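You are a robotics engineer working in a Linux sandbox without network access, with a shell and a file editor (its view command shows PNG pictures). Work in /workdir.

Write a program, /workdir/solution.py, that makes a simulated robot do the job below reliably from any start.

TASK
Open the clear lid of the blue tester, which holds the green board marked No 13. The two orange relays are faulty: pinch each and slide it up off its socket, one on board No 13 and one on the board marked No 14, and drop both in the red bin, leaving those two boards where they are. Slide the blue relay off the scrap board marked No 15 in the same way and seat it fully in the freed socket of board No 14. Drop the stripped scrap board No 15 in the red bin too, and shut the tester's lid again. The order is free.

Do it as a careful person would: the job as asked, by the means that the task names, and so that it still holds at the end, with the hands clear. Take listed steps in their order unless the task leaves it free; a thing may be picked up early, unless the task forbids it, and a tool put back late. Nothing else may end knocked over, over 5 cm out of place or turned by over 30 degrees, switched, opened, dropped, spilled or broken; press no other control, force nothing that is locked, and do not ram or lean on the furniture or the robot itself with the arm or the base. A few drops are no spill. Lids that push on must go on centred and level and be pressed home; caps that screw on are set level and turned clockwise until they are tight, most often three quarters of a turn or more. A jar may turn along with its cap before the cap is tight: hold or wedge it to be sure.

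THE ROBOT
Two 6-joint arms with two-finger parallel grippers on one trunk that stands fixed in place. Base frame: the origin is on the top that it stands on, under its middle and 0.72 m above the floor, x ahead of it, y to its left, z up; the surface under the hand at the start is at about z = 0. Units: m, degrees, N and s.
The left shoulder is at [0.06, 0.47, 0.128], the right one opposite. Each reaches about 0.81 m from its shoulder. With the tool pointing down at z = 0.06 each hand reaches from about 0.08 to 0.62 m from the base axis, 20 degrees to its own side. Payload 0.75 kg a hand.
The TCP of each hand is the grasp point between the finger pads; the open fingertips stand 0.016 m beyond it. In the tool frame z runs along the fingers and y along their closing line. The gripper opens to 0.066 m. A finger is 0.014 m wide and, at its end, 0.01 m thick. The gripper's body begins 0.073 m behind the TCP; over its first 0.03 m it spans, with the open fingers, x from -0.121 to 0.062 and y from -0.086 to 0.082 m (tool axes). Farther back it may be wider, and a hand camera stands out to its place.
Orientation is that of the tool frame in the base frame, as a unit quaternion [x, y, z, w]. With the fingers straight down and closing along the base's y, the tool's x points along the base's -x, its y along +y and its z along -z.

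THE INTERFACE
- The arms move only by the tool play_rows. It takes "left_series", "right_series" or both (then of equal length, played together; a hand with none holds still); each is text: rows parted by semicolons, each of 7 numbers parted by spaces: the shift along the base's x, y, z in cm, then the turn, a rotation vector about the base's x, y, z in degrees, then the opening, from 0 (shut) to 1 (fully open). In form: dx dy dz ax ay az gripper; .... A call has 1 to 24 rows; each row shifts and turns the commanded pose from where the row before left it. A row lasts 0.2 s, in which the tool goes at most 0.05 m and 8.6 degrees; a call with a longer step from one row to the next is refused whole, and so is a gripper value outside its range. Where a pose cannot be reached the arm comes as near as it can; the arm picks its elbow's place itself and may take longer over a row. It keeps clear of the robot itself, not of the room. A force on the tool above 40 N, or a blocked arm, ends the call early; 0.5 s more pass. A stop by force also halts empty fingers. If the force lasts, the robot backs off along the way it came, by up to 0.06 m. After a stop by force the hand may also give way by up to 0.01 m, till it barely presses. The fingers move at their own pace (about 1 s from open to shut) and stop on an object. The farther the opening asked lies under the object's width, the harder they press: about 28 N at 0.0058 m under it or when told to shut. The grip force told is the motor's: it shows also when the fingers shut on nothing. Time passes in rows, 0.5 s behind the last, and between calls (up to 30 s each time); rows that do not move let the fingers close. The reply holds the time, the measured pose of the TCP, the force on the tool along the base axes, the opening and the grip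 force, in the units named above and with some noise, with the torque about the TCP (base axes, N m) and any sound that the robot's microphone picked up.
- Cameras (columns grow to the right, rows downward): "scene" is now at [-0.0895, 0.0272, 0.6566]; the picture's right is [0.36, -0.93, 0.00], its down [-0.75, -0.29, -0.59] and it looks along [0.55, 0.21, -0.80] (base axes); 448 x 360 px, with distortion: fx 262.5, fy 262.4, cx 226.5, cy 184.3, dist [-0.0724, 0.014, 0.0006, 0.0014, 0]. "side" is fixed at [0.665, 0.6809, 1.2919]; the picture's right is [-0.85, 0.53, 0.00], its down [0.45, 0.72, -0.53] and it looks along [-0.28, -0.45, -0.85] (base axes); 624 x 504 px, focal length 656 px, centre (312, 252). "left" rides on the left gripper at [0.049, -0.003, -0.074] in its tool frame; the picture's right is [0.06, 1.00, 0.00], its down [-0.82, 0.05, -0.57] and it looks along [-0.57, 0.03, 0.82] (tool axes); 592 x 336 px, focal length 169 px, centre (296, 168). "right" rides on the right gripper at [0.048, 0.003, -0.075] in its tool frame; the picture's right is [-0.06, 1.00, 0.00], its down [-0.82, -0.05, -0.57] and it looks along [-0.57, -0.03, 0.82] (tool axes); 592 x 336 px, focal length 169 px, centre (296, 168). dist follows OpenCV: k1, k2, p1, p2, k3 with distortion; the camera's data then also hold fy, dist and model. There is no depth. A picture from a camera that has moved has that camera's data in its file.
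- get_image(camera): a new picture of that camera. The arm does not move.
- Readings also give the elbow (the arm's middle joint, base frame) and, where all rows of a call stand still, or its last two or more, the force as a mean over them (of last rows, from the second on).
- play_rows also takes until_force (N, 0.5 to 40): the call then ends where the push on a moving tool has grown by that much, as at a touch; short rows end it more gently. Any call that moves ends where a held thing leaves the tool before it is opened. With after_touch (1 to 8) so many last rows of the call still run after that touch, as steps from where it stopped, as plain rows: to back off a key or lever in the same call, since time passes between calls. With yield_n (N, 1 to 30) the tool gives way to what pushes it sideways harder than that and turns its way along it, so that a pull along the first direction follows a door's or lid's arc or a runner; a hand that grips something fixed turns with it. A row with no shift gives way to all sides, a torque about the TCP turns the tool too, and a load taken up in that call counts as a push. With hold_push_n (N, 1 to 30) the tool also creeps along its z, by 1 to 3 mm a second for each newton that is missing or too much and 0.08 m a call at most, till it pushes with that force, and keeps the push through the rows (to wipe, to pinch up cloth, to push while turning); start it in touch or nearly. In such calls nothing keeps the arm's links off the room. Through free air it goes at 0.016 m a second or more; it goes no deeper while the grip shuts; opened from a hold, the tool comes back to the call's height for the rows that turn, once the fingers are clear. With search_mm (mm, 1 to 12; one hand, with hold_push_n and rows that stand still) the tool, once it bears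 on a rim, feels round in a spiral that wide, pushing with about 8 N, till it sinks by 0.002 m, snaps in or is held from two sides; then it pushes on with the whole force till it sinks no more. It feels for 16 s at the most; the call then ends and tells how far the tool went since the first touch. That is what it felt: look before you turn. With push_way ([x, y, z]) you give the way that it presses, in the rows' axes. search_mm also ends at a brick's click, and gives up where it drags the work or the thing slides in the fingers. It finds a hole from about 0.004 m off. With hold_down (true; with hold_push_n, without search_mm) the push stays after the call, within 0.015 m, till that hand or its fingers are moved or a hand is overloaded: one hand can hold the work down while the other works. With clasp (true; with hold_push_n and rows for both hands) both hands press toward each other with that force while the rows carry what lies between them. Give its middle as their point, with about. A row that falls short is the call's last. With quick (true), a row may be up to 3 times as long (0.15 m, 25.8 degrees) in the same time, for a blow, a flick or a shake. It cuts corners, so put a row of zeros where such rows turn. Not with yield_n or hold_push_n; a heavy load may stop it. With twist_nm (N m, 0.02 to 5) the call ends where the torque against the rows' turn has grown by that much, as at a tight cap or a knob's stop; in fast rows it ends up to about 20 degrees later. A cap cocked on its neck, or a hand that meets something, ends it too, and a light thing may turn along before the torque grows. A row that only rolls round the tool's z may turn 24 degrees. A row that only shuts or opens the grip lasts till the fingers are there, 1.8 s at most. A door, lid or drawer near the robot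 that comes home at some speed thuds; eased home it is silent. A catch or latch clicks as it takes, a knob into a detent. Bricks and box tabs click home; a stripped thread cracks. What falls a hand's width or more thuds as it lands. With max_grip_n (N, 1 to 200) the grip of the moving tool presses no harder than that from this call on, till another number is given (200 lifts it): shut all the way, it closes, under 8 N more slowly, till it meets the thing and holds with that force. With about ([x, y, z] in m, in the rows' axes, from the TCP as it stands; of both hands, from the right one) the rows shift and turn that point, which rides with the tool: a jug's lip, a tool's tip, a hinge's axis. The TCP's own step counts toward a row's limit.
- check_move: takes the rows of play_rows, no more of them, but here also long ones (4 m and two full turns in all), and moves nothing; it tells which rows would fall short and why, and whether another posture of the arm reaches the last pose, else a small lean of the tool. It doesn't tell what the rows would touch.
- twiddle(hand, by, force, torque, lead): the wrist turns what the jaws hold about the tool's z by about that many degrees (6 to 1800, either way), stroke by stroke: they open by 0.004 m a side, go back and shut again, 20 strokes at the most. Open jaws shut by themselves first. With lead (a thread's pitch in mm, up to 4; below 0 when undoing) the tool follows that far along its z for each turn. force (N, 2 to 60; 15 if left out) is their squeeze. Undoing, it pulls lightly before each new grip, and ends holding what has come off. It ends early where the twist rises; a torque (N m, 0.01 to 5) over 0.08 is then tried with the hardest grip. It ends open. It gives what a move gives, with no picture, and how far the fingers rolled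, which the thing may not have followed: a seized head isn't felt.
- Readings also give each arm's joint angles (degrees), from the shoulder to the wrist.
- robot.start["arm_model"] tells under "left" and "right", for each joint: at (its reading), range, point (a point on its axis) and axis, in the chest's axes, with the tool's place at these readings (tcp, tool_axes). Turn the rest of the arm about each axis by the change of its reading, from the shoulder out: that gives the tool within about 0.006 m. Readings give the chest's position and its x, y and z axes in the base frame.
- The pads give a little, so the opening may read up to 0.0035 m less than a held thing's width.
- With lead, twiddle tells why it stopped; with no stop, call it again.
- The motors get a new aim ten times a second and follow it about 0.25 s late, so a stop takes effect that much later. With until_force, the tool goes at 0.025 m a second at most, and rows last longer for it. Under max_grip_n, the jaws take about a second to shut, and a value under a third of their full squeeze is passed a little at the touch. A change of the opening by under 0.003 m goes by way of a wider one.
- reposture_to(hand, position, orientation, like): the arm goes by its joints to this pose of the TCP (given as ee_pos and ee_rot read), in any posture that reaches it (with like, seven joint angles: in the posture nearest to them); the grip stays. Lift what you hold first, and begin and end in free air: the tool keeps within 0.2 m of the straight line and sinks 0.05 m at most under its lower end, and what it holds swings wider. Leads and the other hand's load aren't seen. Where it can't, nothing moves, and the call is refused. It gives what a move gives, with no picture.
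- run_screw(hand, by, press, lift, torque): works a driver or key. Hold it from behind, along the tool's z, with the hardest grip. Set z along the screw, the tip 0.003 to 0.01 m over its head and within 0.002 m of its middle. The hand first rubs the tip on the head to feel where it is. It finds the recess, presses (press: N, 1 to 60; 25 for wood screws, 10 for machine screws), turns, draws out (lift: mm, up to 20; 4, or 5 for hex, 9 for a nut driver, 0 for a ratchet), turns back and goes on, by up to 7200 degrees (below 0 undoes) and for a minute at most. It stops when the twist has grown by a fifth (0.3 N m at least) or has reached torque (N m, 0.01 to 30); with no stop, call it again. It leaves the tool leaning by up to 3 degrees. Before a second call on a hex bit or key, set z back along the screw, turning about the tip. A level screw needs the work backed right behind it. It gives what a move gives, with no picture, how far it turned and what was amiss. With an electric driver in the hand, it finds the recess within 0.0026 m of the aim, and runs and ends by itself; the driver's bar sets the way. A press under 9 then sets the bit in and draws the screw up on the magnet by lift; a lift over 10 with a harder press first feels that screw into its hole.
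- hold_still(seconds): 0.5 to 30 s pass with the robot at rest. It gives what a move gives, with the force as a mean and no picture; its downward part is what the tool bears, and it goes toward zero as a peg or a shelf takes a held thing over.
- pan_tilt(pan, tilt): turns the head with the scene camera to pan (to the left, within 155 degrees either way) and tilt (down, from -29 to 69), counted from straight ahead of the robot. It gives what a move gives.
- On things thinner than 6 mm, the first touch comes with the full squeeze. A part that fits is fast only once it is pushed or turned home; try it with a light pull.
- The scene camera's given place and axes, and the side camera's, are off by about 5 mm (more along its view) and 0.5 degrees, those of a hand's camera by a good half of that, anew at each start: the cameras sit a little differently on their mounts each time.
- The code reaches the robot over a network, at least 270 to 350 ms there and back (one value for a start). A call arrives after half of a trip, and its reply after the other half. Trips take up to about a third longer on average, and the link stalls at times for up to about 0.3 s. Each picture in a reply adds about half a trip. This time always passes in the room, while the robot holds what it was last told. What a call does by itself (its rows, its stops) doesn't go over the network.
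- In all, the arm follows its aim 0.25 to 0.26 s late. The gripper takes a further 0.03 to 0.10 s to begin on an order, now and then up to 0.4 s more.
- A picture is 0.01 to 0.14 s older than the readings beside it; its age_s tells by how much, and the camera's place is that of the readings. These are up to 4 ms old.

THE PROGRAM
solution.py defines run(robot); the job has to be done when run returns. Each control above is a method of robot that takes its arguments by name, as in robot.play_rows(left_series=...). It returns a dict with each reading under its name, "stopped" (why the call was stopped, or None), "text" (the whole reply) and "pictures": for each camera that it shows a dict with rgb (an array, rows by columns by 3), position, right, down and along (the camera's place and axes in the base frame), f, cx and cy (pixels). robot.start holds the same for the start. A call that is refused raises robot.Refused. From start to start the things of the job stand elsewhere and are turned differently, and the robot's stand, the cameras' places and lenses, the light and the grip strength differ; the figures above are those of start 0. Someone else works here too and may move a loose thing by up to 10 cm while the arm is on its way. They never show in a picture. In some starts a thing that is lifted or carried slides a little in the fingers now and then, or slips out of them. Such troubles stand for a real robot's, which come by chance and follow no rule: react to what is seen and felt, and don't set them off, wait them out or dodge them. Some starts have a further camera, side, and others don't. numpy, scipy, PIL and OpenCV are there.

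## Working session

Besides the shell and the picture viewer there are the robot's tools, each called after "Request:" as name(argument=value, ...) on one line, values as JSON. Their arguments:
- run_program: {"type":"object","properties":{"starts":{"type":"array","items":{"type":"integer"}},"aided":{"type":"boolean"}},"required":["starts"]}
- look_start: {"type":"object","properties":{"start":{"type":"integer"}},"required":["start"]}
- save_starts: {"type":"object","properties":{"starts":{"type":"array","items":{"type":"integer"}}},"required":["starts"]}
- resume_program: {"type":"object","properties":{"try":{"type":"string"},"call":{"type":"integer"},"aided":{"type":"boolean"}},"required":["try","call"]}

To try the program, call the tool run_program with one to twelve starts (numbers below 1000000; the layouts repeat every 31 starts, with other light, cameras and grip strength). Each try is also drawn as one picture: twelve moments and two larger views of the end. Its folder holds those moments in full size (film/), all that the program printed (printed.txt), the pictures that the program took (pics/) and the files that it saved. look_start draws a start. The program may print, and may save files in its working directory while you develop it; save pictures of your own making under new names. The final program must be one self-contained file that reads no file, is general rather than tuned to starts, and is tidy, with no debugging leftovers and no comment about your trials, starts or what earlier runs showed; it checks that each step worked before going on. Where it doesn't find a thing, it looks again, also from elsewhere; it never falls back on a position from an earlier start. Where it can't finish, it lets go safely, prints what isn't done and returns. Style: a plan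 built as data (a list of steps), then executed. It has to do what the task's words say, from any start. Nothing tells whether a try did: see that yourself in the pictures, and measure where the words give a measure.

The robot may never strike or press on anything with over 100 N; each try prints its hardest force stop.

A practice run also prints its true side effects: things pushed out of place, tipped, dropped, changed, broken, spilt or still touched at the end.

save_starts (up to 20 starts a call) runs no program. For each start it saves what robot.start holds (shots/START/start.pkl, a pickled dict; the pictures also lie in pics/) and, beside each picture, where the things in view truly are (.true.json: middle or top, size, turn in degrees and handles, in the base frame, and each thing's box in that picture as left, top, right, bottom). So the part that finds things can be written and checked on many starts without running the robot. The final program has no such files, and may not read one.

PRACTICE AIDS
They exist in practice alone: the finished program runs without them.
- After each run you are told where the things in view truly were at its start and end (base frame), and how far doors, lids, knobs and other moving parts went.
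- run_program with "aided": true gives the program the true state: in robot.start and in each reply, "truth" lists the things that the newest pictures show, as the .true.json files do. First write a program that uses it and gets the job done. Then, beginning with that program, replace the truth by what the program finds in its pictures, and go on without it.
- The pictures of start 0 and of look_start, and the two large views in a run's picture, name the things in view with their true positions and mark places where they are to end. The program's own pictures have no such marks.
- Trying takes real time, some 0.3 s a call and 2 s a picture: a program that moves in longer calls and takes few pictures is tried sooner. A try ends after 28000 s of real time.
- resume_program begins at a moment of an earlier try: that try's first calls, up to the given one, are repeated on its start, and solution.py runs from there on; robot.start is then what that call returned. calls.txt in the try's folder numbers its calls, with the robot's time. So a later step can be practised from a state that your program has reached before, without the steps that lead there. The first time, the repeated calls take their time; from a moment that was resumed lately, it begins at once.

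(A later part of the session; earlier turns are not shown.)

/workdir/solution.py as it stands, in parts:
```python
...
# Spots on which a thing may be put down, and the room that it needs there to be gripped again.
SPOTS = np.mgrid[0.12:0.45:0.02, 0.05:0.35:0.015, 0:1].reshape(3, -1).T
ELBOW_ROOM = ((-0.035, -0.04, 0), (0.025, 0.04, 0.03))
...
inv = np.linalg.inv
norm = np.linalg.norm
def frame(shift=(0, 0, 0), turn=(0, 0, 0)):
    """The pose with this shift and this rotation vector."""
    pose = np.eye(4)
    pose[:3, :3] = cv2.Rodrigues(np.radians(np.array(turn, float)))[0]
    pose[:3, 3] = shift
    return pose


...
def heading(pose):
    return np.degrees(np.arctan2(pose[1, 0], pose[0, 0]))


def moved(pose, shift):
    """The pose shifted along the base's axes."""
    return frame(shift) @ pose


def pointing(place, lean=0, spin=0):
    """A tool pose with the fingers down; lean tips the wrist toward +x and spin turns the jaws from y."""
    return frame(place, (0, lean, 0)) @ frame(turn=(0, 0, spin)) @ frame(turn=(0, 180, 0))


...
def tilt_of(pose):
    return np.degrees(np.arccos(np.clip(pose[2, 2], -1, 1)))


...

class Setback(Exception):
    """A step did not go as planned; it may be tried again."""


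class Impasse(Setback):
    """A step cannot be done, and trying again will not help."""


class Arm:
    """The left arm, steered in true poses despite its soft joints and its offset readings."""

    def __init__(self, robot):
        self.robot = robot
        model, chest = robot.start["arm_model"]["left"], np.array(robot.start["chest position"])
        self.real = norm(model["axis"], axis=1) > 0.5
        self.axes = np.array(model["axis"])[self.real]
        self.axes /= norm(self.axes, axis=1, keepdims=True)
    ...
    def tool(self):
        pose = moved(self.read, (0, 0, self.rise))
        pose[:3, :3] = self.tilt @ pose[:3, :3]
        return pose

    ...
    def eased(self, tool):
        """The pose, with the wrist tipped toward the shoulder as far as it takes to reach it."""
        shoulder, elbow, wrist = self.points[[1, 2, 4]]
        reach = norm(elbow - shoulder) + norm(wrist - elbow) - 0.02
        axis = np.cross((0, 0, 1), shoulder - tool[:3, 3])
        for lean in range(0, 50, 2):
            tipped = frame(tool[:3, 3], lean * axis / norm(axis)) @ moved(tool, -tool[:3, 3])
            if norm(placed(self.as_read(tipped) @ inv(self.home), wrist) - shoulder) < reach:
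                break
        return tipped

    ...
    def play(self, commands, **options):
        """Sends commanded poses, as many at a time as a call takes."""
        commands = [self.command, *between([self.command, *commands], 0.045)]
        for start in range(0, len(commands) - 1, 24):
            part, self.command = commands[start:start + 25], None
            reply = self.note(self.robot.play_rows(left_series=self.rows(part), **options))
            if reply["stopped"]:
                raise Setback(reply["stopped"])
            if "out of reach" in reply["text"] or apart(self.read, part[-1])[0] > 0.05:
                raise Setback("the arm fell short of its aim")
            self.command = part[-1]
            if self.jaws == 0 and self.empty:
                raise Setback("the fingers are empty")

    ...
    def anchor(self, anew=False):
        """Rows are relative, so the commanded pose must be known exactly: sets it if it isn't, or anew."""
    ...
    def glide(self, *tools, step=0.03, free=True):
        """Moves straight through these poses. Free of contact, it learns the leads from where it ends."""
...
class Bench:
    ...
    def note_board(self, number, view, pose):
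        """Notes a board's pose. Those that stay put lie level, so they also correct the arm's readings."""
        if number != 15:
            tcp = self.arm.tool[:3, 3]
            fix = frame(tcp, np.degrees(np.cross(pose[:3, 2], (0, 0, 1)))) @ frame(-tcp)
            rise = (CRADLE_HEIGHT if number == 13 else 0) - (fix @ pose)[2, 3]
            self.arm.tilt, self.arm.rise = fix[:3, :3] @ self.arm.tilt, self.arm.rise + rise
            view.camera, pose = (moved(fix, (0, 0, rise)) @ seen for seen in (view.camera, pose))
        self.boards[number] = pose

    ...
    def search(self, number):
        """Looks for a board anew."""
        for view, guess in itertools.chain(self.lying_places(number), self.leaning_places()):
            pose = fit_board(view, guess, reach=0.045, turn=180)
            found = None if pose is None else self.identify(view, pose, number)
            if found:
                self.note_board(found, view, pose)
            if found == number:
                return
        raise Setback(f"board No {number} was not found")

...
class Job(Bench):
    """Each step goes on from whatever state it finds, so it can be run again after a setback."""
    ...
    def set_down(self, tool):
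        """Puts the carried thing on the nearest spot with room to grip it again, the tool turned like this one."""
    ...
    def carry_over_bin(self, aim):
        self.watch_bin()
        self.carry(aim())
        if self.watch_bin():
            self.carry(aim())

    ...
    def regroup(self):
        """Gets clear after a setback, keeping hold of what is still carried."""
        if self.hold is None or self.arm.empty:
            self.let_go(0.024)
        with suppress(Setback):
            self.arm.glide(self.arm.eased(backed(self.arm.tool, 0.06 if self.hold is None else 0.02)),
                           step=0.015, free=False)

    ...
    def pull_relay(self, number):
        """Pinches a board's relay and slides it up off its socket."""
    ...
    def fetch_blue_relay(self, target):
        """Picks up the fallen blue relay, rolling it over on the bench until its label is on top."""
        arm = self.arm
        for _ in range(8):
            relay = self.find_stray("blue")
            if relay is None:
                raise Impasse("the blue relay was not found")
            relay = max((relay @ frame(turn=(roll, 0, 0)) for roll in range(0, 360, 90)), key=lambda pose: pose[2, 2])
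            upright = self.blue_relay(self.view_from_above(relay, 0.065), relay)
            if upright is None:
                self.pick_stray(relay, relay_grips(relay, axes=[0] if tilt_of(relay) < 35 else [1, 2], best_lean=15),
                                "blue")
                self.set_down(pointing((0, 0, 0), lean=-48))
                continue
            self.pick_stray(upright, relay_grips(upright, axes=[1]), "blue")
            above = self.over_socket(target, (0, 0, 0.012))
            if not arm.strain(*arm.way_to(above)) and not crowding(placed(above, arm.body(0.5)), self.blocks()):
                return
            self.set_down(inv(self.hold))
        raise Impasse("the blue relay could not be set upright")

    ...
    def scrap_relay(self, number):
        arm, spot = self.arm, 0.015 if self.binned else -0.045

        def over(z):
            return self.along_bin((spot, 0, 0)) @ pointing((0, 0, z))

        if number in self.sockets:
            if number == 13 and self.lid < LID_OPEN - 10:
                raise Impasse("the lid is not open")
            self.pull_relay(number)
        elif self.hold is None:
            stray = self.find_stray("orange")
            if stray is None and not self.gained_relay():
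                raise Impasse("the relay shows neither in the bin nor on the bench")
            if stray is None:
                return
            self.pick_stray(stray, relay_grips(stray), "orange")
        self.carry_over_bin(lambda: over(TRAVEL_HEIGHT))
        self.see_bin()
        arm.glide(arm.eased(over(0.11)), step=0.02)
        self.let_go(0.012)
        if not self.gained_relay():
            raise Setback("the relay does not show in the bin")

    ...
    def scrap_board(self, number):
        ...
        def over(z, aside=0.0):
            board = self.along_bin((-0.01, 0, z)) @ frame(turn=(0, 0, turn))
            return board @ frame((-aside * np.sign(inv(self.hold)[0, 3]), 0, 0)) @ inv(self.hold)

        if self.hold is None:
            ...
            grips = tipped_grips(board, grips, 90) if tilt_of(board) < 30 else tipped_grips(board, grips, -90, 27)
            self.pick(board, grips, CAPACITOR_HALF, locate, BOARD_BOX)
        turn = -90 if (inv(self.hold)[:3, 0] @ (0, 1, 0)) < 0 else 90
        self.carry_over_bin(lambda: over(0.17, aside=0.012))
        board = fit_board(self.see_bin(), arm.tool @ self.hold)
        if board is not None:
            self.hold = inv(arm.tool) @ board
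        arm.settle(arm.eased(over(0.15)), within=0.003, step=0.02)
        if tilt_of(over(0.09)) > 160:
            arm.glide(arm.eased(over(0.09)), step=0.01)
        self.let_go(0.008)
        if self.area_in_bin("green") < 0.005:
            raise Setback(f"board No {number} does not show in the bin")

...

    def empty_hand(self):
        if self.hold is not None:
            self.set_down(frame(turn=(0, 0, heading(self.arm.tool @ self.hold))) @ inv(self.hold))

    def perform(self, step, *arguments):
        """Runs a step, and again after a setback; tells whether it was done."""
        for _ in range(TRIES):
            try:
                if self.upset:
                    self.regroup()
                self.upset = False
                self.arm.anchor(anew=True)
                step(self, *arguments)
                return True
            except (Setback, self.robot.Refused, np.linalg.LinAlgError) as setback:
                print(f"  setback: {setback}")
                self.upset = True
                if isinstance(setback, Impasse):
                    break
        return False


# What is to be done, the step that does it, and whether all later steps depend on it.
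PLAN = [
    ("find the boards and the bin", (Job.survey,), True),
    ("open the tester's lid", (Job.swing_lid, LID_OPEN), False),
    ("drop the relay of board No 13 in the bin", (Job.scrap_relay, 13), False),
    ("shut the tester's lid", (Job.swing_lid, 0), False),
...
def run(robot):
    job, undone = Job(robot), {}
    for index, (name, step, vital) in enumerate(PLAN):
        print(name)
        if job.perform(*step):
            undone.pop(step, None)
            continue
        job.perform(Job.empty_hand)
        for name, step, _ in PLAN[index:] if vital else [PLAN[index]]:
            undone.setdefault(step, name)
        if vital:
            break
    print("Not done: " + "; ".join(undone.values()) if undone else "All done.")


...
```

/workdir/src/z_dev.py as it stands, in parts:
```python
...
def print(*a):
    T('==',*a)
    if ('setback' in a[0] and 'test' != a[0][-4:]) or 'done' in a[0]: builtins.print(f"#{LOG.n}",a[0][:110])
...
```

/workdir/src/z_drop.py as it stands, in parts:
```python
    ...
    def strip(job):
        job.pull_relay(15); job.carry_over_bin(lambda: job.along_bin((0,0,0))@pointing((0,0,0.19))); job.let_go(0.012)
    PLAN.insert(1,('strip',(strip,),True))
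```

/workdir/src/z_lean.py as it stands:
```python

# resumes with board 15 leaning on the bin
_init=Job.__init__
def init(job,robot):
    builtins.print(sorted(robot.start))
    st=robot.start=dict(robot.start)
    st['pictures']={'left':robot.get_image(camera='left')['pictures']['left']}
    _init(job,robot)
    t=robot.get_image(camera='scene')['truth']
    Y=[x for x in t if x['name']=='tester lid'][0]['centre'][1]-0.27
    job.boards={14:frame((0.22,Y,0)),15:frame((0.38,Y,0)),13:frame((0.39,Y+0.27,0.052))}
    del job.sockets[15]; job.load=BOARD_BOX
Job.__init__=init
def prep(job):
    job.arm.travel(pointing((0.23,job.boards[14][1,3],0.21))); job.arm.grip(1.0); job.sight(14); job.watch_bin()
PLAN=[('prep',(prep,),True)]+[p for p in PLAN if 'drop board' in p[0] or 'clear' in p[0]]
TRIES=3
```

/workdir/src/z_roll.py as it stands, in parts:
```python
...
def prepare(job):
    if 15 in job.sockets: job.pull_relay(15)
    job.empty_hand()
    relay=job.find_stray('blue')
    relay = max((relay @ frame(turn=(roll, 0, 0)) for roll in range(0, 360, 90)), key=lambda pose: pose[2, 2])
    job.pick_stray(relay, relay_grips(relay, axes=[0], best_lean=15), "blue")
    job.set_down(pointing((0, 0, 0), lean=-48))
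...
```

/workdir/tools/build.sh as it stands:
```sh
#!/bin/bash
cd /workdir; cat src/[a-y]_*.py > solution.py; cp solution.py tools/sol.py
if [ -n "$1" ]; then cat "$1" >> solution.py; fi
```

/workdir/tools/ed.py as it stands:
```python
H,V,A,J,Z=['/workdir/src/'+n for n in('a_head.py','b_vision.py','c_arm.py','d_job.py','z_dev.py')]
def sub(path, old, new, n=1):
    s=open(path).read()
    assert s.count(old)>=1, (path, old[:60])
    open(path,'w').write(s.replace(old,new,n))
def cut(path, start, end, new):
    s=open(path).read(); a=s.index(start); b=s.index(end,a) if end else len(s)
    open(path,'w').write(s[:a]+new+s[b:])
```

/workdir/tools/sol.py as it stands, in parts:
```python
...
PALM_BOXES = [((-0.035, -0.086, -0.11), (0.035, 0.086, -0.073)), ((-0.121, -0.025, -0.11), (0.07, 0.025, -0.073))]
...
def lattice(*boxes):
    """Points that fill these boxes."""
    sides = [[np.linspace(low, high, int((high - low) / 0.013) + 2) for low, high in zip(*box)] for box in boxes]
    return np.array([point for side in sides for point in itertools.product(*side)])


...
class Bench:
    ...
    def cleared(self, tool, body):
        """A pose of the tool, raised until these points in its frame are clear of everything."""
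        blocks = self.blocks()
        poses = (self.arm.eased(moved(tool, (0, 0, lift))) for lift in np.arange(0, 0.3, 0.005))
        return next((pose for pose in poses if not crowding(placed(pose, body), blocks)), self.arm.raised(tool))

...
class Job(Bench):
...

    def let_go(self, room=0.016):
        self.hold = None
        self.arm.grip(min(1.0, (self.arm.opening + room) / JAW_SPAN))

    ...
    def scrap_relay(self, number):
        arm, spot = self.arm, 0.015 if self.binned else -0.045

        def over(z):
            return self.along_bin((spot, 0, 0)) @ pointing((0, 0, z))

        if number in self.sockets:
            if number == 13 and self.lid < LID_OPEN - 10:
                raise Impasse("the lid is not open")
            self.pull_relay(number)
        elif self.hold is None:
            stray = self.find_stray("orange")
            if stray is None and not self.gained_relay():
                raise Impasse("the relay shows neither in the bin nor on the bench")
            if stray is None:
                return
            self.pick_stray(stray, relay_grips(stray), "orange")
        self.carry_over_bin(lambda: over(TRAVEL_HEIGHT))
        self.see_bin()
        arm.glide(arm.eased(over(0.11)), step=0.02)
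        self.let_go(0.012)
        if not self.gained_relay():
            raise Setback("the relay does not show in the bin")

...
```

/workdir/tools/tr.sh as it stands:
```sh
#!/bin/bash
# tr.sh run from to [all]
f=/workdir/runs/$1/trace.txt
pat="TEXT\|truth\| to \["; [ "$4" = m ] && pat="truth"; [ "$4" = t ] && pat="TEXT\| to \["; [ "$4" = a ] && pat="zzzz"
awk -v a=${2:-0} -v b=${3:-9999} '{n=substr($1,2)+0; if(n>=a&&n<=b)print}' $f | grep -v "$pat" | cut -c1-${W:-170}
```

View /workdir/runs/032_start12/film.png

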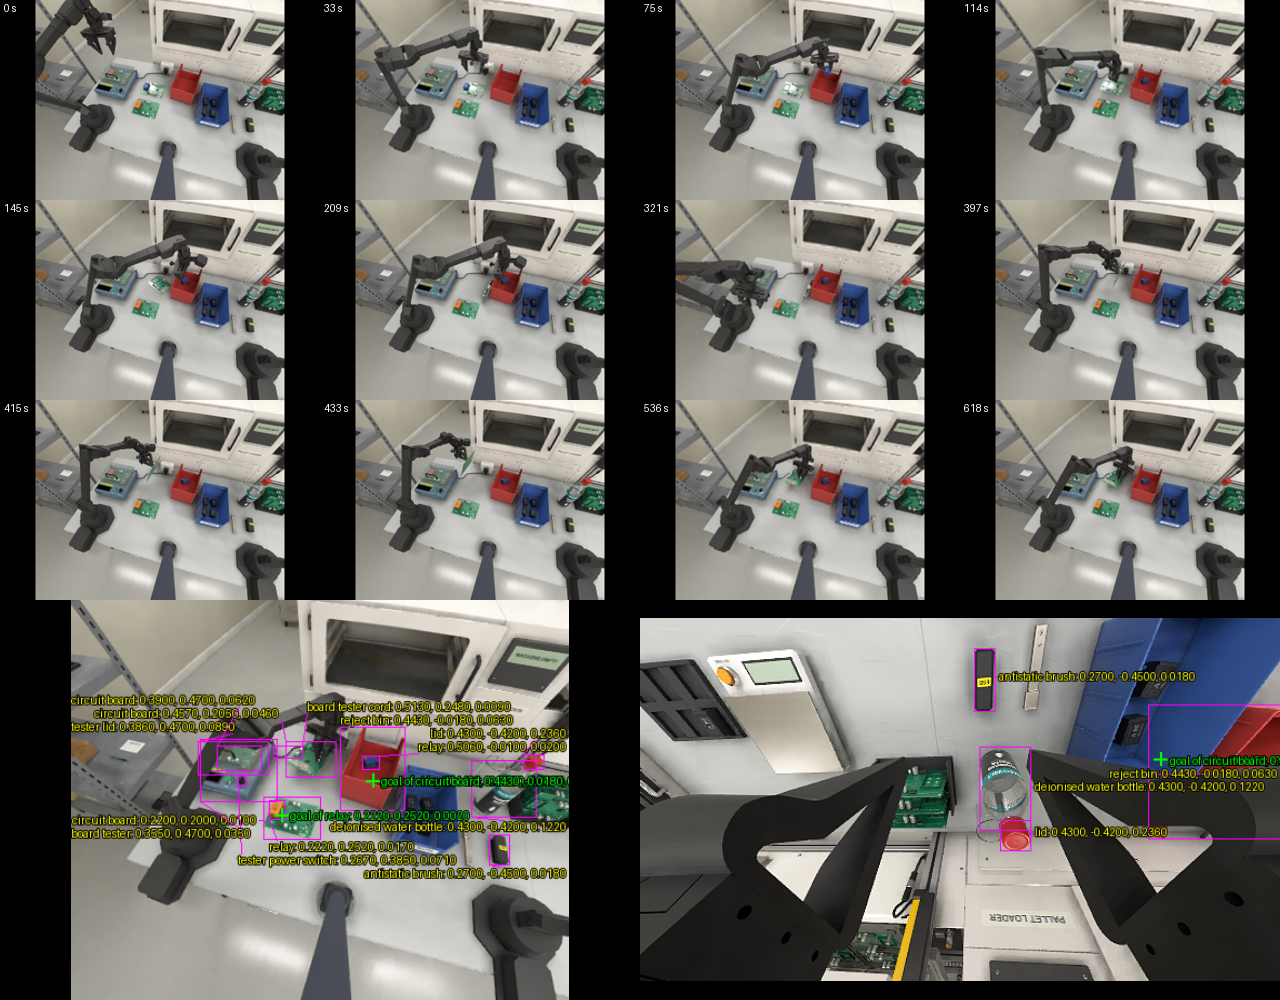

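```bash
cd /workdir; cat > /tmp/e5.py <<'EOF'
from ed import *
cut(A, 'class Setback(Exception):', 'class Arm:', '''class Setback(Exception):
    """A step did not go as planned. It is tried again until the costs of its setbacks add up to TRIES."""
    cost = 1


class GraveSetback(Setback):
    """The hand has met something, or a whole search was in vain."""
    cost = TRIES / 2


class Impasse(Setback):
    """A step cannot be done, and trying again will not help."""
    cost = TRIES


''')
sub(A, '''                raise Setback(reply["stopped"])
''', '''                raise (Setback if "left the tool" in reply["stopped"] else GraveSetback)(reply["stopped"])
''')
sub(J, 'raise Setback(f"board No {number} was not found")', 'raise GraveSetback(f"board No {number} was not found")')
sub(J, 'raise Impasse("the blue relay was not found")', 'raise GraveSetback("the blue relay was not found")')
sub(J, 'raise Impasse("the relay shows neither in the bin nor on the bench")', 'raise GraveSetback("the relay shows neither in the bin nor on the bench")')
sub(H, 'np.mgrid[0.12:0.45:0.02,', 'np.mgrid[0.12:0.39:0.02,')
cut(J, '    def empty_hand(self):', '# What is to be done', '''    def empty_hand(self):
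        """Puts down what is carried; if that goes amiss, it is let go when the hand regroups."""
        try:
            if self.hold is not None:
                self.set_down(frame(turn=(0, 0, heading(self.arm.tool @ self.hold))) @ inv(self.hold))
        finally:
            self.hold = None

    def perform(self, step, *arguments):
        """Runs a step, and again after a setback; tells whether it was done."""
        spent = 0
        while spent < TRIES:
            try:
                if self.upset:
                    self.regroup()
                self.upset = False
                self.arm.anchor(anew=True)
                step(self, *arguments)
                return True
            except (Setback, self.robot.Refused, np.linalg.LinAlgError) as setback:
                print(f"  setback: {setback}")
                self.upset = True
                spent += getattr(setback, "cost", 1)
        return False


''')
sub(J, '''            return board @ frame((-aside * np.sign(inv(self.hold)[0, 3]), 0, 0)) @ inv(self.hold)
''', '''            tool = board @ frame((-aside * np.sign(inv(self.hold)[0, 3]), 0, 0)) @ inv(self.hold)
            return turned(tool, np.degrees(np.cross(tool[:3, 2], (0, 0, -1))), board[:3, 3])
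''')
sub(J, '''        if tilt_of(over(0.09)) > 160:
            arm.glide(arm.eased(over(0.09)), step=0.01)
''', '''        arm.glide(arm.eased(over(0.09)), step=0.01)
''')
sub(V, '''def pointing(place''', '''def turned(pose, turn, pivot):
    """The pose turned about a point by a rotation vector in the base's axes."""
    return frame(pivot, turn) @ moved(pose, -pivot)


def pointing(place''')
sub(A, 'tipped = frame(tool[:3, 3], lean * axis / norm(axis)) @ moved(tool, -tool[:3, 3])', 'tipped = turned(tool, lean * axis / norm(axis), tool[:3, 3])')
sub(J, '''            tcp = self.arm.tool[:3, 3]
            fix = frame(tcp, np.degrees(np.cross(pose[:3, 2], (0, 0, 1)))) @ frame(-tcp)
''', '''            fix = turned(np.eye(4), np.degrees(np.cross(pose[:3, 2], (0, 0, 1))), self.arm.tool[:3, 3])
''')
EOF
tools/py /tmp/e5.py
python3 - <<'EOF'
p='/workdir/src/z_drop.py'; s=open(p).read()
s=s.replace("        job.pull_relay(15); job.carry_over_bin(","        if 15 in job.sockets: job.pull_relay(15)\n        elif job.hold is None: return\n        job.carry_over_bin(")
open(p,'w').write(s)
EOF
tools/build.sh src/z_dev.py; cat src/z_lean.py >> solution.py; sed -n 84,87p runs/032_start12/calls.txt; sed -n 56,59p runs/032_start2/calls.txt
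```

```text
84 185.7 s play_rows
85 187.6 s play_rows
86 189.4 s hold_still
87 189.7 s get_image
56 124.9 s play_rows
57 126.4 s play_rows
58 128.3 s hold_still
59 128.7 s get_image
```

```bash
cd /workdir; cat > /tmp/e6.py <<'EOF'
from ed import *
cut(J, '    def empty_hand(self):', '    def perform(', '''    def empty_hand(self):
        if self.hold is not None:
            self.set_down(frame(turn=(0, 0, heading(self.arm.tool @ self.hold))) @ inv(self.hold))

    def give_up(self):
        """Puts down what is carried or, failing that, lets go of it where the hand has got to."""
        if not self.perform(Job.empty_hand):
            self.hold = None
            self.perform(Job.regroup)

''')
sub(J, '        job.perform(Job.empty_hand)\n', '        job.give_up()\n')
EOF
tools/py /tmp/e6.py; tools/build.sh src/z_dev.py; cat src/z_lean.py >> solution.py
```

```text
(no output)
```

Request:
resume_program(try="032_start12", call=86, aided=true)

```text
start 12: the program ran to its end; ended at 401 s after 82 calls; force stops 0; side effects: none; picture: runs/033_start12/film.png
truly, at the start (base frame, m): tester lid middle [0.386, 0.47, 0.089], turned to -0.0 degrees (shut 0.0, open 85.0); relay middle [0.392, 0.522, 0.069], turned -90.0 degrees; reject bin middle [0.441, -0.016, 0.063], turned 84.0 degrees; relay middle [0.222, 0.252, 0.017], turned -90.0 degrees; relay middle [0.382, 0.252, 0.017], turned -90.0 degrees; relay socket of board No 14 top [0.222, 0.252, 0.002], turned -90.0 degrees; circuit board middle [0.38, 0.2, 0.01], turned -90.0 degrees; lid middle [0.43, -0.42, 0.236], turned -90.0 degrees; tester power switch middle [0.267, 0.385, 0.071], turned to 0.0 degrees (shut 0.0, open 90.0); deionised water bottle middle [0.43, -0.42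, 0.122], turned -90.0 degrees; tester start button middle [0.267, 0.435, 0.061], slid to -0.0 (shut 0.0, open 0.004); circuit board middle [0.39, 0.47, 0.062], turned -90.0 degrees; antistatic brush middle [0.27, -0.45, 0.018], turned -90.0 degrees; board tester middle [0.355, 0.47, 0.035], turned -90.0 degrees; circuit board middle [0.435, -0.61, 0.064], turned -90.0 degrees; spare gripper jaw middle [0.26, -0.36, 0.006], turned -90.0 degrees
truly, at the end (base frame, m): tester lid middle [0.386, 0.47, 0.089], turned to -0.0 degrees (shut 0.0, open 85.0); relay middle [0.392, 0.522, 0.069], turned -90.0 degrees; reject bin middle [0.425, -0.04, 0.063], turned 93.0 degrees; relay middle [0.222, 0.252, 0.017], turned -90.0 degrees; relay middle [0.52, -0.082, 0.029], turned -179.0 degrees; relay socket of board No 14 top [0.222, 0.252, 0.002], turned -90.0 degrees; circuit board middle [0.405, -0.049, 0.014], turned 1.0 degrees; lid middle [0.43, -0.42, 0.236], turned -90.0 degrees; tester power switch middle [0.267, 0.385, 0.071], turned to 0.0 degrees (shut 0.0, open 90.0); deionised water bottle middle [0.43, -0.42, 0.122], turned -90.0 degrees; tester start button middle [0.267, 0.435, 0.061], slid to -0.0 (shut 0.0, open 0.004); antistatic brush middle [0.27, -0.45, 0.018], turned -90.0 degrees; circuit board middle [0.22, 0.2, 0.01], turned -90.0 degrees; circuit board middle [0.435, -0.61, 0.064], turned -90.0 degrees; spare gripper jaw middle [0.26, -0.36, 0.006], turned -90.0 degrees; circuit board middle [0.475, -0.61, 0.064], turned -90.0 degrees
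truly, parts that move: tester lid turns from 0 (shut) to 85 (open) degrees: -0 at the start, -0 to -0 on the way, -0 at the end; tester power switch turns from 0 (shut) to 90 (open) degrees: 0 at the start, 0 to 0 on the way, 0 at the end; tester start button slides from 0 (shut) to 4 (open) mm: -0 at the start, -0 to -0 on the way, -0 at the end; loader magazine door turns from 0 (shut) to 90 (open) degrees: 0 at the start, 0 to 0 on the way, 0 at the end
['arm_model', 'chest axes', 'chest position', 'head pan, tilt', 'left_ee_pos', 'left_ee_rot', 'left_elbow', 'left_ft_force', 'left_grasp_force', 'left_joint angles', 'left_mean force', 'left_opening', 'left_torque', 'pictures', 'right_ee_pos', 'right_ee_rot', 'right_elbow', 'right_ft_force', 'right_grasp_force', 'right_joint angles', 'right_mean force', 'right_opening', 'right_torque', 'stopped', 'text', 'time', 'truth']
#82 All done.
```

Request:
resume_program(try="032_start2", call=58, aided=true)

```text
start 2: the program ran to its end; ended at 233 s after 45 calls; force stops 0; side effects: blue relay was dropped, not set down; picture: runs/034_start2/film.png
truly, at the start (base frame, m): tester lid middle [0.386, 0.37, 0.089], turned to -0.0 degrees (shut 0.0, open 85.0); relay middle [0.392, 0.422, 0.069], turned -90.0 degrees; reject bin middle [0.406, -0.095, 0.063], turned 85.0 degrees; relay middle [0.222, 0.152, 0.017], turned -90.0 degrees; relay middle [0.382, 0.152, 0.017], turned -90.0 degrees; relay socket of board No 14 top [0.222, 0.152, 0.002], turned -90.0 degrees; circuit board middle [0.38, 0.1, 0.01], turned -90.0 degrees; lid middle [0.43, -0.52, 0.236], turned -90.0 degrees; deionised water bottle middle [0.43, -0.52, 0.122], turned -90.0 degrees; tester power switch middle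 [0.267, 0.285, 0.071], turned to 0.0 degrees (shut 0.0, open 90.0); tester start button middle [0.267, 0.335, 0.061], slid to -0.0 (shut 0.0, open 0.004); antistatic brush middle [0.27, -0.55, 0.018], turned -90.0 degrees; spare gripper jaw middle [0.26, -0.46, 0.006], turned -90.0 degrees; stock bin middle [0.315, -0.295, 0.063], turned -90.0 degrees; circuit board middle [0.39, 0.37, 0.062], turned -90.0 degrees; relay middle [0.29, -0.321, 0.019], turned -92.0 degrees
truly, at the end (base frame, m): tester lid middle [0.386, 0.37, 0.089], turned to -0.0 degrees (shut 0.0, open 85.0); relay middle [0.392, 0.422, 0.069], turned -90.0 degrees; reject bin middle [0.409, -0.094, 0.063], turned 85.0 degrees; relay middle [0.222, 0.152, 0.017], turned -90.0 degrees; relay middle [0.443, -0.093, 0.019], turned -20.0 degrees; relay socket of board No 14 top [0.222, 0.152, 0.002], turned -90.0 degrees; circuit board middle [0.374, -0.096, 0.033], turned 173.0 degrees; lid middle [0.43, -0.52, 0.236], turned -90.0 degrees; tester power switch middle [0.267, 0.285, 0.071], turned to 0.0 degrees (shut 0.0, open 90.0); tester start button middle [0.267, 0.335, 0.061], slid to -0.0 (shut 0.0, open 0.004); deionised water bottle middle [0.43, -0.52, 0.122], turned -90.0 degrees; circuit board middle [0.39, 0.37, 0.062], turned -90.0 degrees; board tester middle [0.355, 0.37, 0.035], turned -90.0 degrees; antistatic brush middle [0.27, -0.55, 0.018], turned -90.0 degrees; spare gripper jaw middle [0.26, -0.46, 0.006], turned -90.0 degrees; stock bin middle [0.315, -0.295, 0.063], turned -90.0 degrees
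truly, parts that move: tester lid turns from 0 (shut) to 85 (open) degrees: -0 at the start, -0 to -0 on the way, -0 at the end; tester power switch turns from 0 (shut) to 90 (open) degrees: 0 at the start, 0 to 0 on the way, 0 at the end; tester start button slides from 0 (shut) to 4 (open) mm: -0 at the start, -0 to -0 on the way, -0 at the end; loader magazine door turns from 0 (shut) to 90 (open) degrees: 0 at the start, 0 to 0 on the way, 0 at the end
['arm_model', 'chest axes', 'chest position', 'head pan, tilt', 'left_ee_pos', 'left_ee_rot', 'left_elbow', 'left_ft_force', 'left_grasp_force', 'left_joint angles', 'left_mean force', 'left_opening', 'left_torque', 'pictures', 'right_ee_pos', 'right_ee_rot', 'right_elbow', 'right_ft_force', 'right_grasp_force', 'right_joint angles', 'right_mean force', 'right_opening', 'right_torque', 'stopped', 'text', 'time', 'truth']
#45 All done.
```

```bash
cd /workdir; W=130 tools/tr.sh 033_start12 50 82 m | grep -v None; W=130 tools/tr.sh 034_start2 14 45 m | grep -v None; ls runs/033_start12/pics | grep png | tail -12 | tr '\n' ' '
```

```text
#51 t307  to [110. 280. 210.] lean 0 err [ 0.9 -2.7  2.9][-0.5 -0.2 -0. ] op 65.9
#55 t315  to [468.1  96.4 160. ] lean 35 err [ 1.1 -0.2 -3.7][ 0.3 -0.1 -0.1] op 65.9
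#57 t315     board 59 [492.6  97.1  51.4][-51.7   1.5 -11.8]
#58 t315 TEXT ['every row is in reach']
#59 t346  to [452.3 144.1 118.3] lean 25 err [ 1.7 -0.9  2.1][-0.3 -0.3  0.1] op 65.9
#61 t347     board 49 [-5.5  0.3  4.8][-0.1  0.3 -1. ]
#62 t351  to [446.8 130.4  91.6] lean 25 err [0.4 0.9 0.8][ 0.2  0.1 -0.1] op 37.8
#63 t351     board 44 [-1.2 -0.1  0.6][-0.1 -0.  -0.3]
#64 t355  to [444.8 120.1  69.4] lean 25 err [-0.4  0.2 -0.2][ 0.1 -0.1  0. ] op 37.8
#66 t358  to [444.7 119.9  73.7] lean 25 err [ 0.8 -0.7 -0.8][ 0.2 -0.1 -0.3] op 11.6
#67 t360  to [444.7 119.9  78.7] lean 25 err [-0.1  0.1 -5.6][ 0.1  0.5 -0. ] op 11.6
#68 t364  to [444.7 119.9 109.7] lean 25 err [ -3.5  -0.5 -10.8][ 0.6  1.3 -0.7] op 12.1
#69 t364     watch_bin False 0.75 [446.9 -36.9   0. ][ 0.  0. -9.]
#71 t377  to [426.7 -66.2 189.9] lean 39 err [3.2 1.2 2.5][-0.1 -0.2  0.5] op 11.4
#72 t377     watch_bin False 0.75 [446.9 -36.9   0. ][ 0.  0. -9.]
#73 t377     see_bin 0.68 [448.3 -33.9   0. ][ 0.   0.  -3.4]
#73 t377     board 34 [-3.  -1.9 -5.1][-6.1  1.6  4.8]
#74 t381  to [429.7 -76.5 173.8] lean 39 err [ 0.3  1.6 -0.5][-0.   0.4  0.3] op 11.5
#75 t384  to [429.7 -76.5 113.8] lean 35 err [-0.9 -0.7  2.3][-0.2  0.3  0.2] op 12.0
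#77 t391  to [420.1  -2.2 200. ] lean 26 err [ 1.3 -0.3 -1.6][-0.2 -0.3 -0. ] op 20.0
#78 t391     see_bin 0.80 [441.3 -56.8   0. ][0.  0.  0.3]
#79 t394  to [341.1 -27.4 200. ] lean 20 err [ 0.2  0.3 -3.2][ 0.1  0.  -0. ] op 20.0
#80 t394     see_bin 0.81 [438. -56.   0.][ 0.   0.  -0.5]
#80 t394     area 0.0149
#80 t394 == take the hand clear
#82 t401  to [220. 300. 300.] lean 0 err [-1.7  0.5  3.6][-1.2 -0.9 -0.1] op 20.0
#82 t401 == All done.
#15 t154  to [360. 100. 210.] lean 0 err [ 1.  -2.1 -6.8][ 0.6  0.3 -0.1] op 66.3
#18 t163  to [360.  60. 210.] lean 0 err [0.  0.6 2. ][-0.1 -0.1  0. ] op 66.3
#20 t163     board 20 [470.3  59.5  -0.8][ 0.6  0.4 -3.9]
#21 t163 TEXT ['every row is in reach']
#22 t174  to [427.5  70.1  81.7] lean 1 err [-0.1 -0.2 -3.8][ 0.4  0.2 -0.1] op 66.3
#24 t175     board 55 [-2.1 -0.9  1.7][ 0.2 -0.1 -0.7]
#25 t179  to [425.2  69.8  48.3] lean 1 err [-1.1  0.7 -1. ][ 0.4  0.1 -0.1] op 38.0
#26 t179     board 53 [ 0.4 -0.7  0.2][ 0.   0.2 -0.2]
#27 t183  to [425.5  69.6  23.6] lean 1 err [ 0.2  0.3 -0.1][0.1 0.2 0. ] op 38.1
#29 t186  to [426.1  69.2  27.5] lean 1 err [-0.4  0.5 -1.5][0.2 0.2 0.2] op 13.1
#30 t189  to [426.1  69.2  32.5] lean 1 err [-0.7  1.1 -6.1][ 0.4  0.4 -0.2] op 13.1
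#31 t193  to [426.1  69.2  63.5] lean 1 err [ 0.1  0.3 -8. ][ 0.7  0.5 -0.2] op 13.1
#32 t193     watch_bin False 0.79 [ 409.  -101.1    0. ][ 0.   0.  -4.2]
#34 t206  to [409.5 -69.7 192. ] lean 32 err [ 1.1  0.6 -0.7][ 0.3 -0.   0.1] op 13.1
#35 t206     watch_bin False 0.79 [ 409.  -101.1    0. ][ 0.   0.  -4.2]
#36 t206     see_bin 1.04 [409.2 -98.1   0. ][ 0.   0.  -4.2]
#36 t206     board 53 [-2.3 -0.6 -0. ][ 0.4 -0.9 -1.5]
#37 t210  to [411.3 -53.7 171.6] lean 26 err [-0.   0.6  0.4][0.1 0.  0.2] op 13.1
#38 t214  to [411.3 -53.7 111.6] lean 20 err [ 0.1 -0.4  9.3][-0.7 -0.5 -0. ] op 13.1
#40 t222  to [381.4 -66.  200. ] lean 28 err [ 0.5  0.3 -2.9][0.3 0.3 0. ] op 21.2
#41 t222     see_bin 0.85 [407.8 -98.5   0. ][ 0.   0.  -4.3]
#42 t225  to [310.4 -61.1 200. ] lean 18 err [ 1.1 -0.6 -2.4][ 0.1 -0.1 -0.1] op 21.2
#43 t225     see_bin 0.78 [408.8 -99.2   0. ][ 0.  0. -5.]
#43 t225     area 0.0157
#43 t225 == take the hand clear
#45 t233  to [220. 300. 300.] lean 0 err [-0.6  1.3  3.7][-1.  -0.9 -0.2] op 21.2
#45 t233 == All done.
167_left.png 170_left.png 171_left.png 174_left.png 175_left.png 180_left.png 182_left.png 189_scene.png 192_scene.png 193_left.png 198_left.png 200_left.png 
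```

```bash
cd /workdir; cat > /tmp/e7.py <<'EOF'
from ed import *
sub(J, '''        arm.glide(arm.eased(over(0.11)), step=0.02)
        self.let_go(0.012)
''', '''        self.drop_in_bin(over(0.11), 0.012)
''')
sub(J, '''        arm.glide(arm.eased(over(0.09)), step=0.01)
        self.let_go(0.008)
''', '''        self.drop_in_bin(over(0.09), 0.008)
''')
sub(J, '''    def let_go(self, room=0.016):''', '''    def drop_in_bin(self, tool, room):
        """Lowers the carried thing toward this pose while the gripper's body clears the rim, and lets go."""
        self.arm.glide(self.cleared(tool, lattice(*PALM_BOXES)), step=0.012)
        self.let_go(room)

    def let_go(self, room=0.016):''')
sub(J, '''        arm, spot = self.arm, 0.015 if self.binned else -0.045
''', '''        spot = 0.015 if self.binned else -0.045
''')
EOF
tools/py /tmp/e7.py; sed -n '/def scrap_relay/,/def gained_relay/p' src/d_job.py; tools/build.sh src/z_dev.py; python3 -m pyflakes tools/sol.py 2>/dev/null; awk 'length>120{print FILENAME":"FNR": "length}' src/[a-d]_*.py
```

```text
    def scrap_relay(self, number):
        spot = 0.015 if self.binned else -0.045

        def over(z):
            return self.along_bin((spot, 0, 0)) @ pointing((0, 0, z))

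        if number in self.sockets:
            if number == 13 and self.lid < LID_OPEN - 10:
                raise Impasse("the lid is not open")
            self.pull_relay(number)
        elif self.hold is None:
            stray = self.find_stray("orange")
            if stray is None and not self.gained_relay():
                raise GraveSetback("the relay shows neither in the bin nor on the bench")
            if stray is None:
                return
            self.pick_stray(stray, relay_grips(stray), "orange")
        self.carry_over_bin(lambda: over(TRAVEL_HEIGHT))
        self.see_bin()
        self.drop_in_bin(over(0.11), 0.012)
        if not self.gained_relay():
            raise Setback("the relay does not show in the bin")

    def gained_relay(self):
```

```bash
cd /workdir; rm -rf src_v4; cp -r src src_v4; tools/build.sh src/z_dev.py; tail -3 solution.py
```

```text
        return call
_run=run
def run(robot): _run(Proxy(robot))
```

Request:
run_program(starts=[81,82,83,84,85,86,87,88,89,90,91,92])

```text
start 81: the simulator could not run this start; take another

start 82: the simulator could not run this start; take another

start 83: the simulator could not run this start; take another

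start 84: the simulator could not run this start; take another

start 85: the simulator could not run this start; take another

start 86: the simulator could not run this start; take another

start 87: the simulator could not run this start; take another

start 88: the simulator could not run this start; take another

start 89: the simulator could not run this start; take another

start 90: the simulator could not run this start; take another

start 91: the simulator could not run this start; take another

start 92: the simulator could not run this start; take another
```

```bash
cd /workdir; df -h /workdir /tmp | cat; free -m; du -sh runs shots view 2>/dev/null; ls -d runs/03[3-9]* ; python3 -c "import ast;ast.parse(open('solution.py').read());print('parses')"; ps aux --sort=-%mem | head -5 | cut -c1-160
```

```text
Filesystem      Size  Used Avail Use% Mounted on
/dev/vda        252G  4.2G   78G   6% /
/dev/vda        252G  4.2G   78G   6% /
               total        used        free      shared  buff/cache   available
Mem:            3991         270        3812          13          66        3721
Swap:              0           0           0
2.6G	runs
148M	shots
40M	view
runs/033_start12
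runs/034_start2
runs/035_start81
runs/035_start82
runs/035_start83
runs/035_start84
runs/035_start85
runs/035_start86
runs/035_start87
runs/035_start88
runs/035_start89
runs/035_start90
runs/035_start91
runs/035_start92
parses
USER       PID %CPU %MEM    VSZ   RSS TTY      STAT START   TIME COMMAND
root         1  0.6  0.3  67800 13268 ?        S<Ll 16:31   2:16 /process_api --firecracker-init --addr 0.0.0.0:2024 --max-ws-buffer-size 32768 --block-local-co
agent      842  0.0  0.1   5864  4860 ?        Ss   16:32   0:00 bash /dev/fd/3
agent     6468  0.0  0.1   7112  4216 ?        R    22:49   0:00 ps aux --sort=-%mem
```

```bash
cd /workdir; ls -la runs/035_start81 runs/035_start92; for s in 81 86 92; do tail -3 runs/035_start$s/calls.txt 2>/dev/null; tail -3 runs/035_start$s/printed.txt 2>/dev/null;  tail -2 runs/035_start$s/trace.txt 2>/dev/null; done
```

```text
runs/035_start81:
total 92
drwxr-xr-x   4 agent agent  4096 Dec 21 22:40 .
drwxr-xr-x 170 agent agent  4096 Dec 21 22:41 ..
drwxr-xr-x   2 agent agent  4096 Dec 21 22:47 .link
drwxr-xr-x   2 agent agent  4096 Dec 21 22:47 pics
-rw-r--r--   1 agent agent     0 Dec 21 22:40 printed.txt
-rw-r--r--   1 agent agent 68789 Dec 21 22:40 solution.py
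-rw-r--r--   1 agent agent  4548 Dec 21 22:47 trace.txt

runs/035_start92:
total 108
drwxr-xr-x   4 agent agent  4096 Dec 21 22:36 .
drwxr-xr-x 170 agent agent  4096 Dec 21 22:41 ..
drwxr-xr-x   2 agent agent 12288 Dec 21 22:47 .link
drwxr-xr-x   2 agent agent  4096 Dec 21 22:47 pics
-rw-r--r--   1 agent agent   116 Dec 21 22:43 printed.txt
-rw-r--r--   1 agent agent 68789 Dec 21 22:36 solution.py
-rw-r--r--   1 agent agent 10984 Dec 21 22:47 trace.txt
#79 t207  to [222.1 210.6  89.6] lean 0 err [ 1.6 -3.1  0.3][-0.6 -0.1 -0.2] op 23.7
#81 t208     board 73 [ 7.  -0.8 -0.5][ 2.  -0.8 -0.1]
#125 t301     label [ 0.   0.  -0.1][ 0.1 -0.1  0. ]
#125 t301     foot [0.  0.9 3.3] off 1.0 high 3.4
#122   setback: stopped in row 11 (left hand): the held thing left the tool; the commanded pose is now the measured
#174 t421  to [221.5 197.1 190. ] lean 1 err [ 0.6 -1.   0.6][-0.1  0.1  0.1] op 50.9
#176 t424  to [360.  146.5 210. ] lean 0 err [-0.5 -0.4  3.8][-0.2 -0.2  0. ] op 50.9
```

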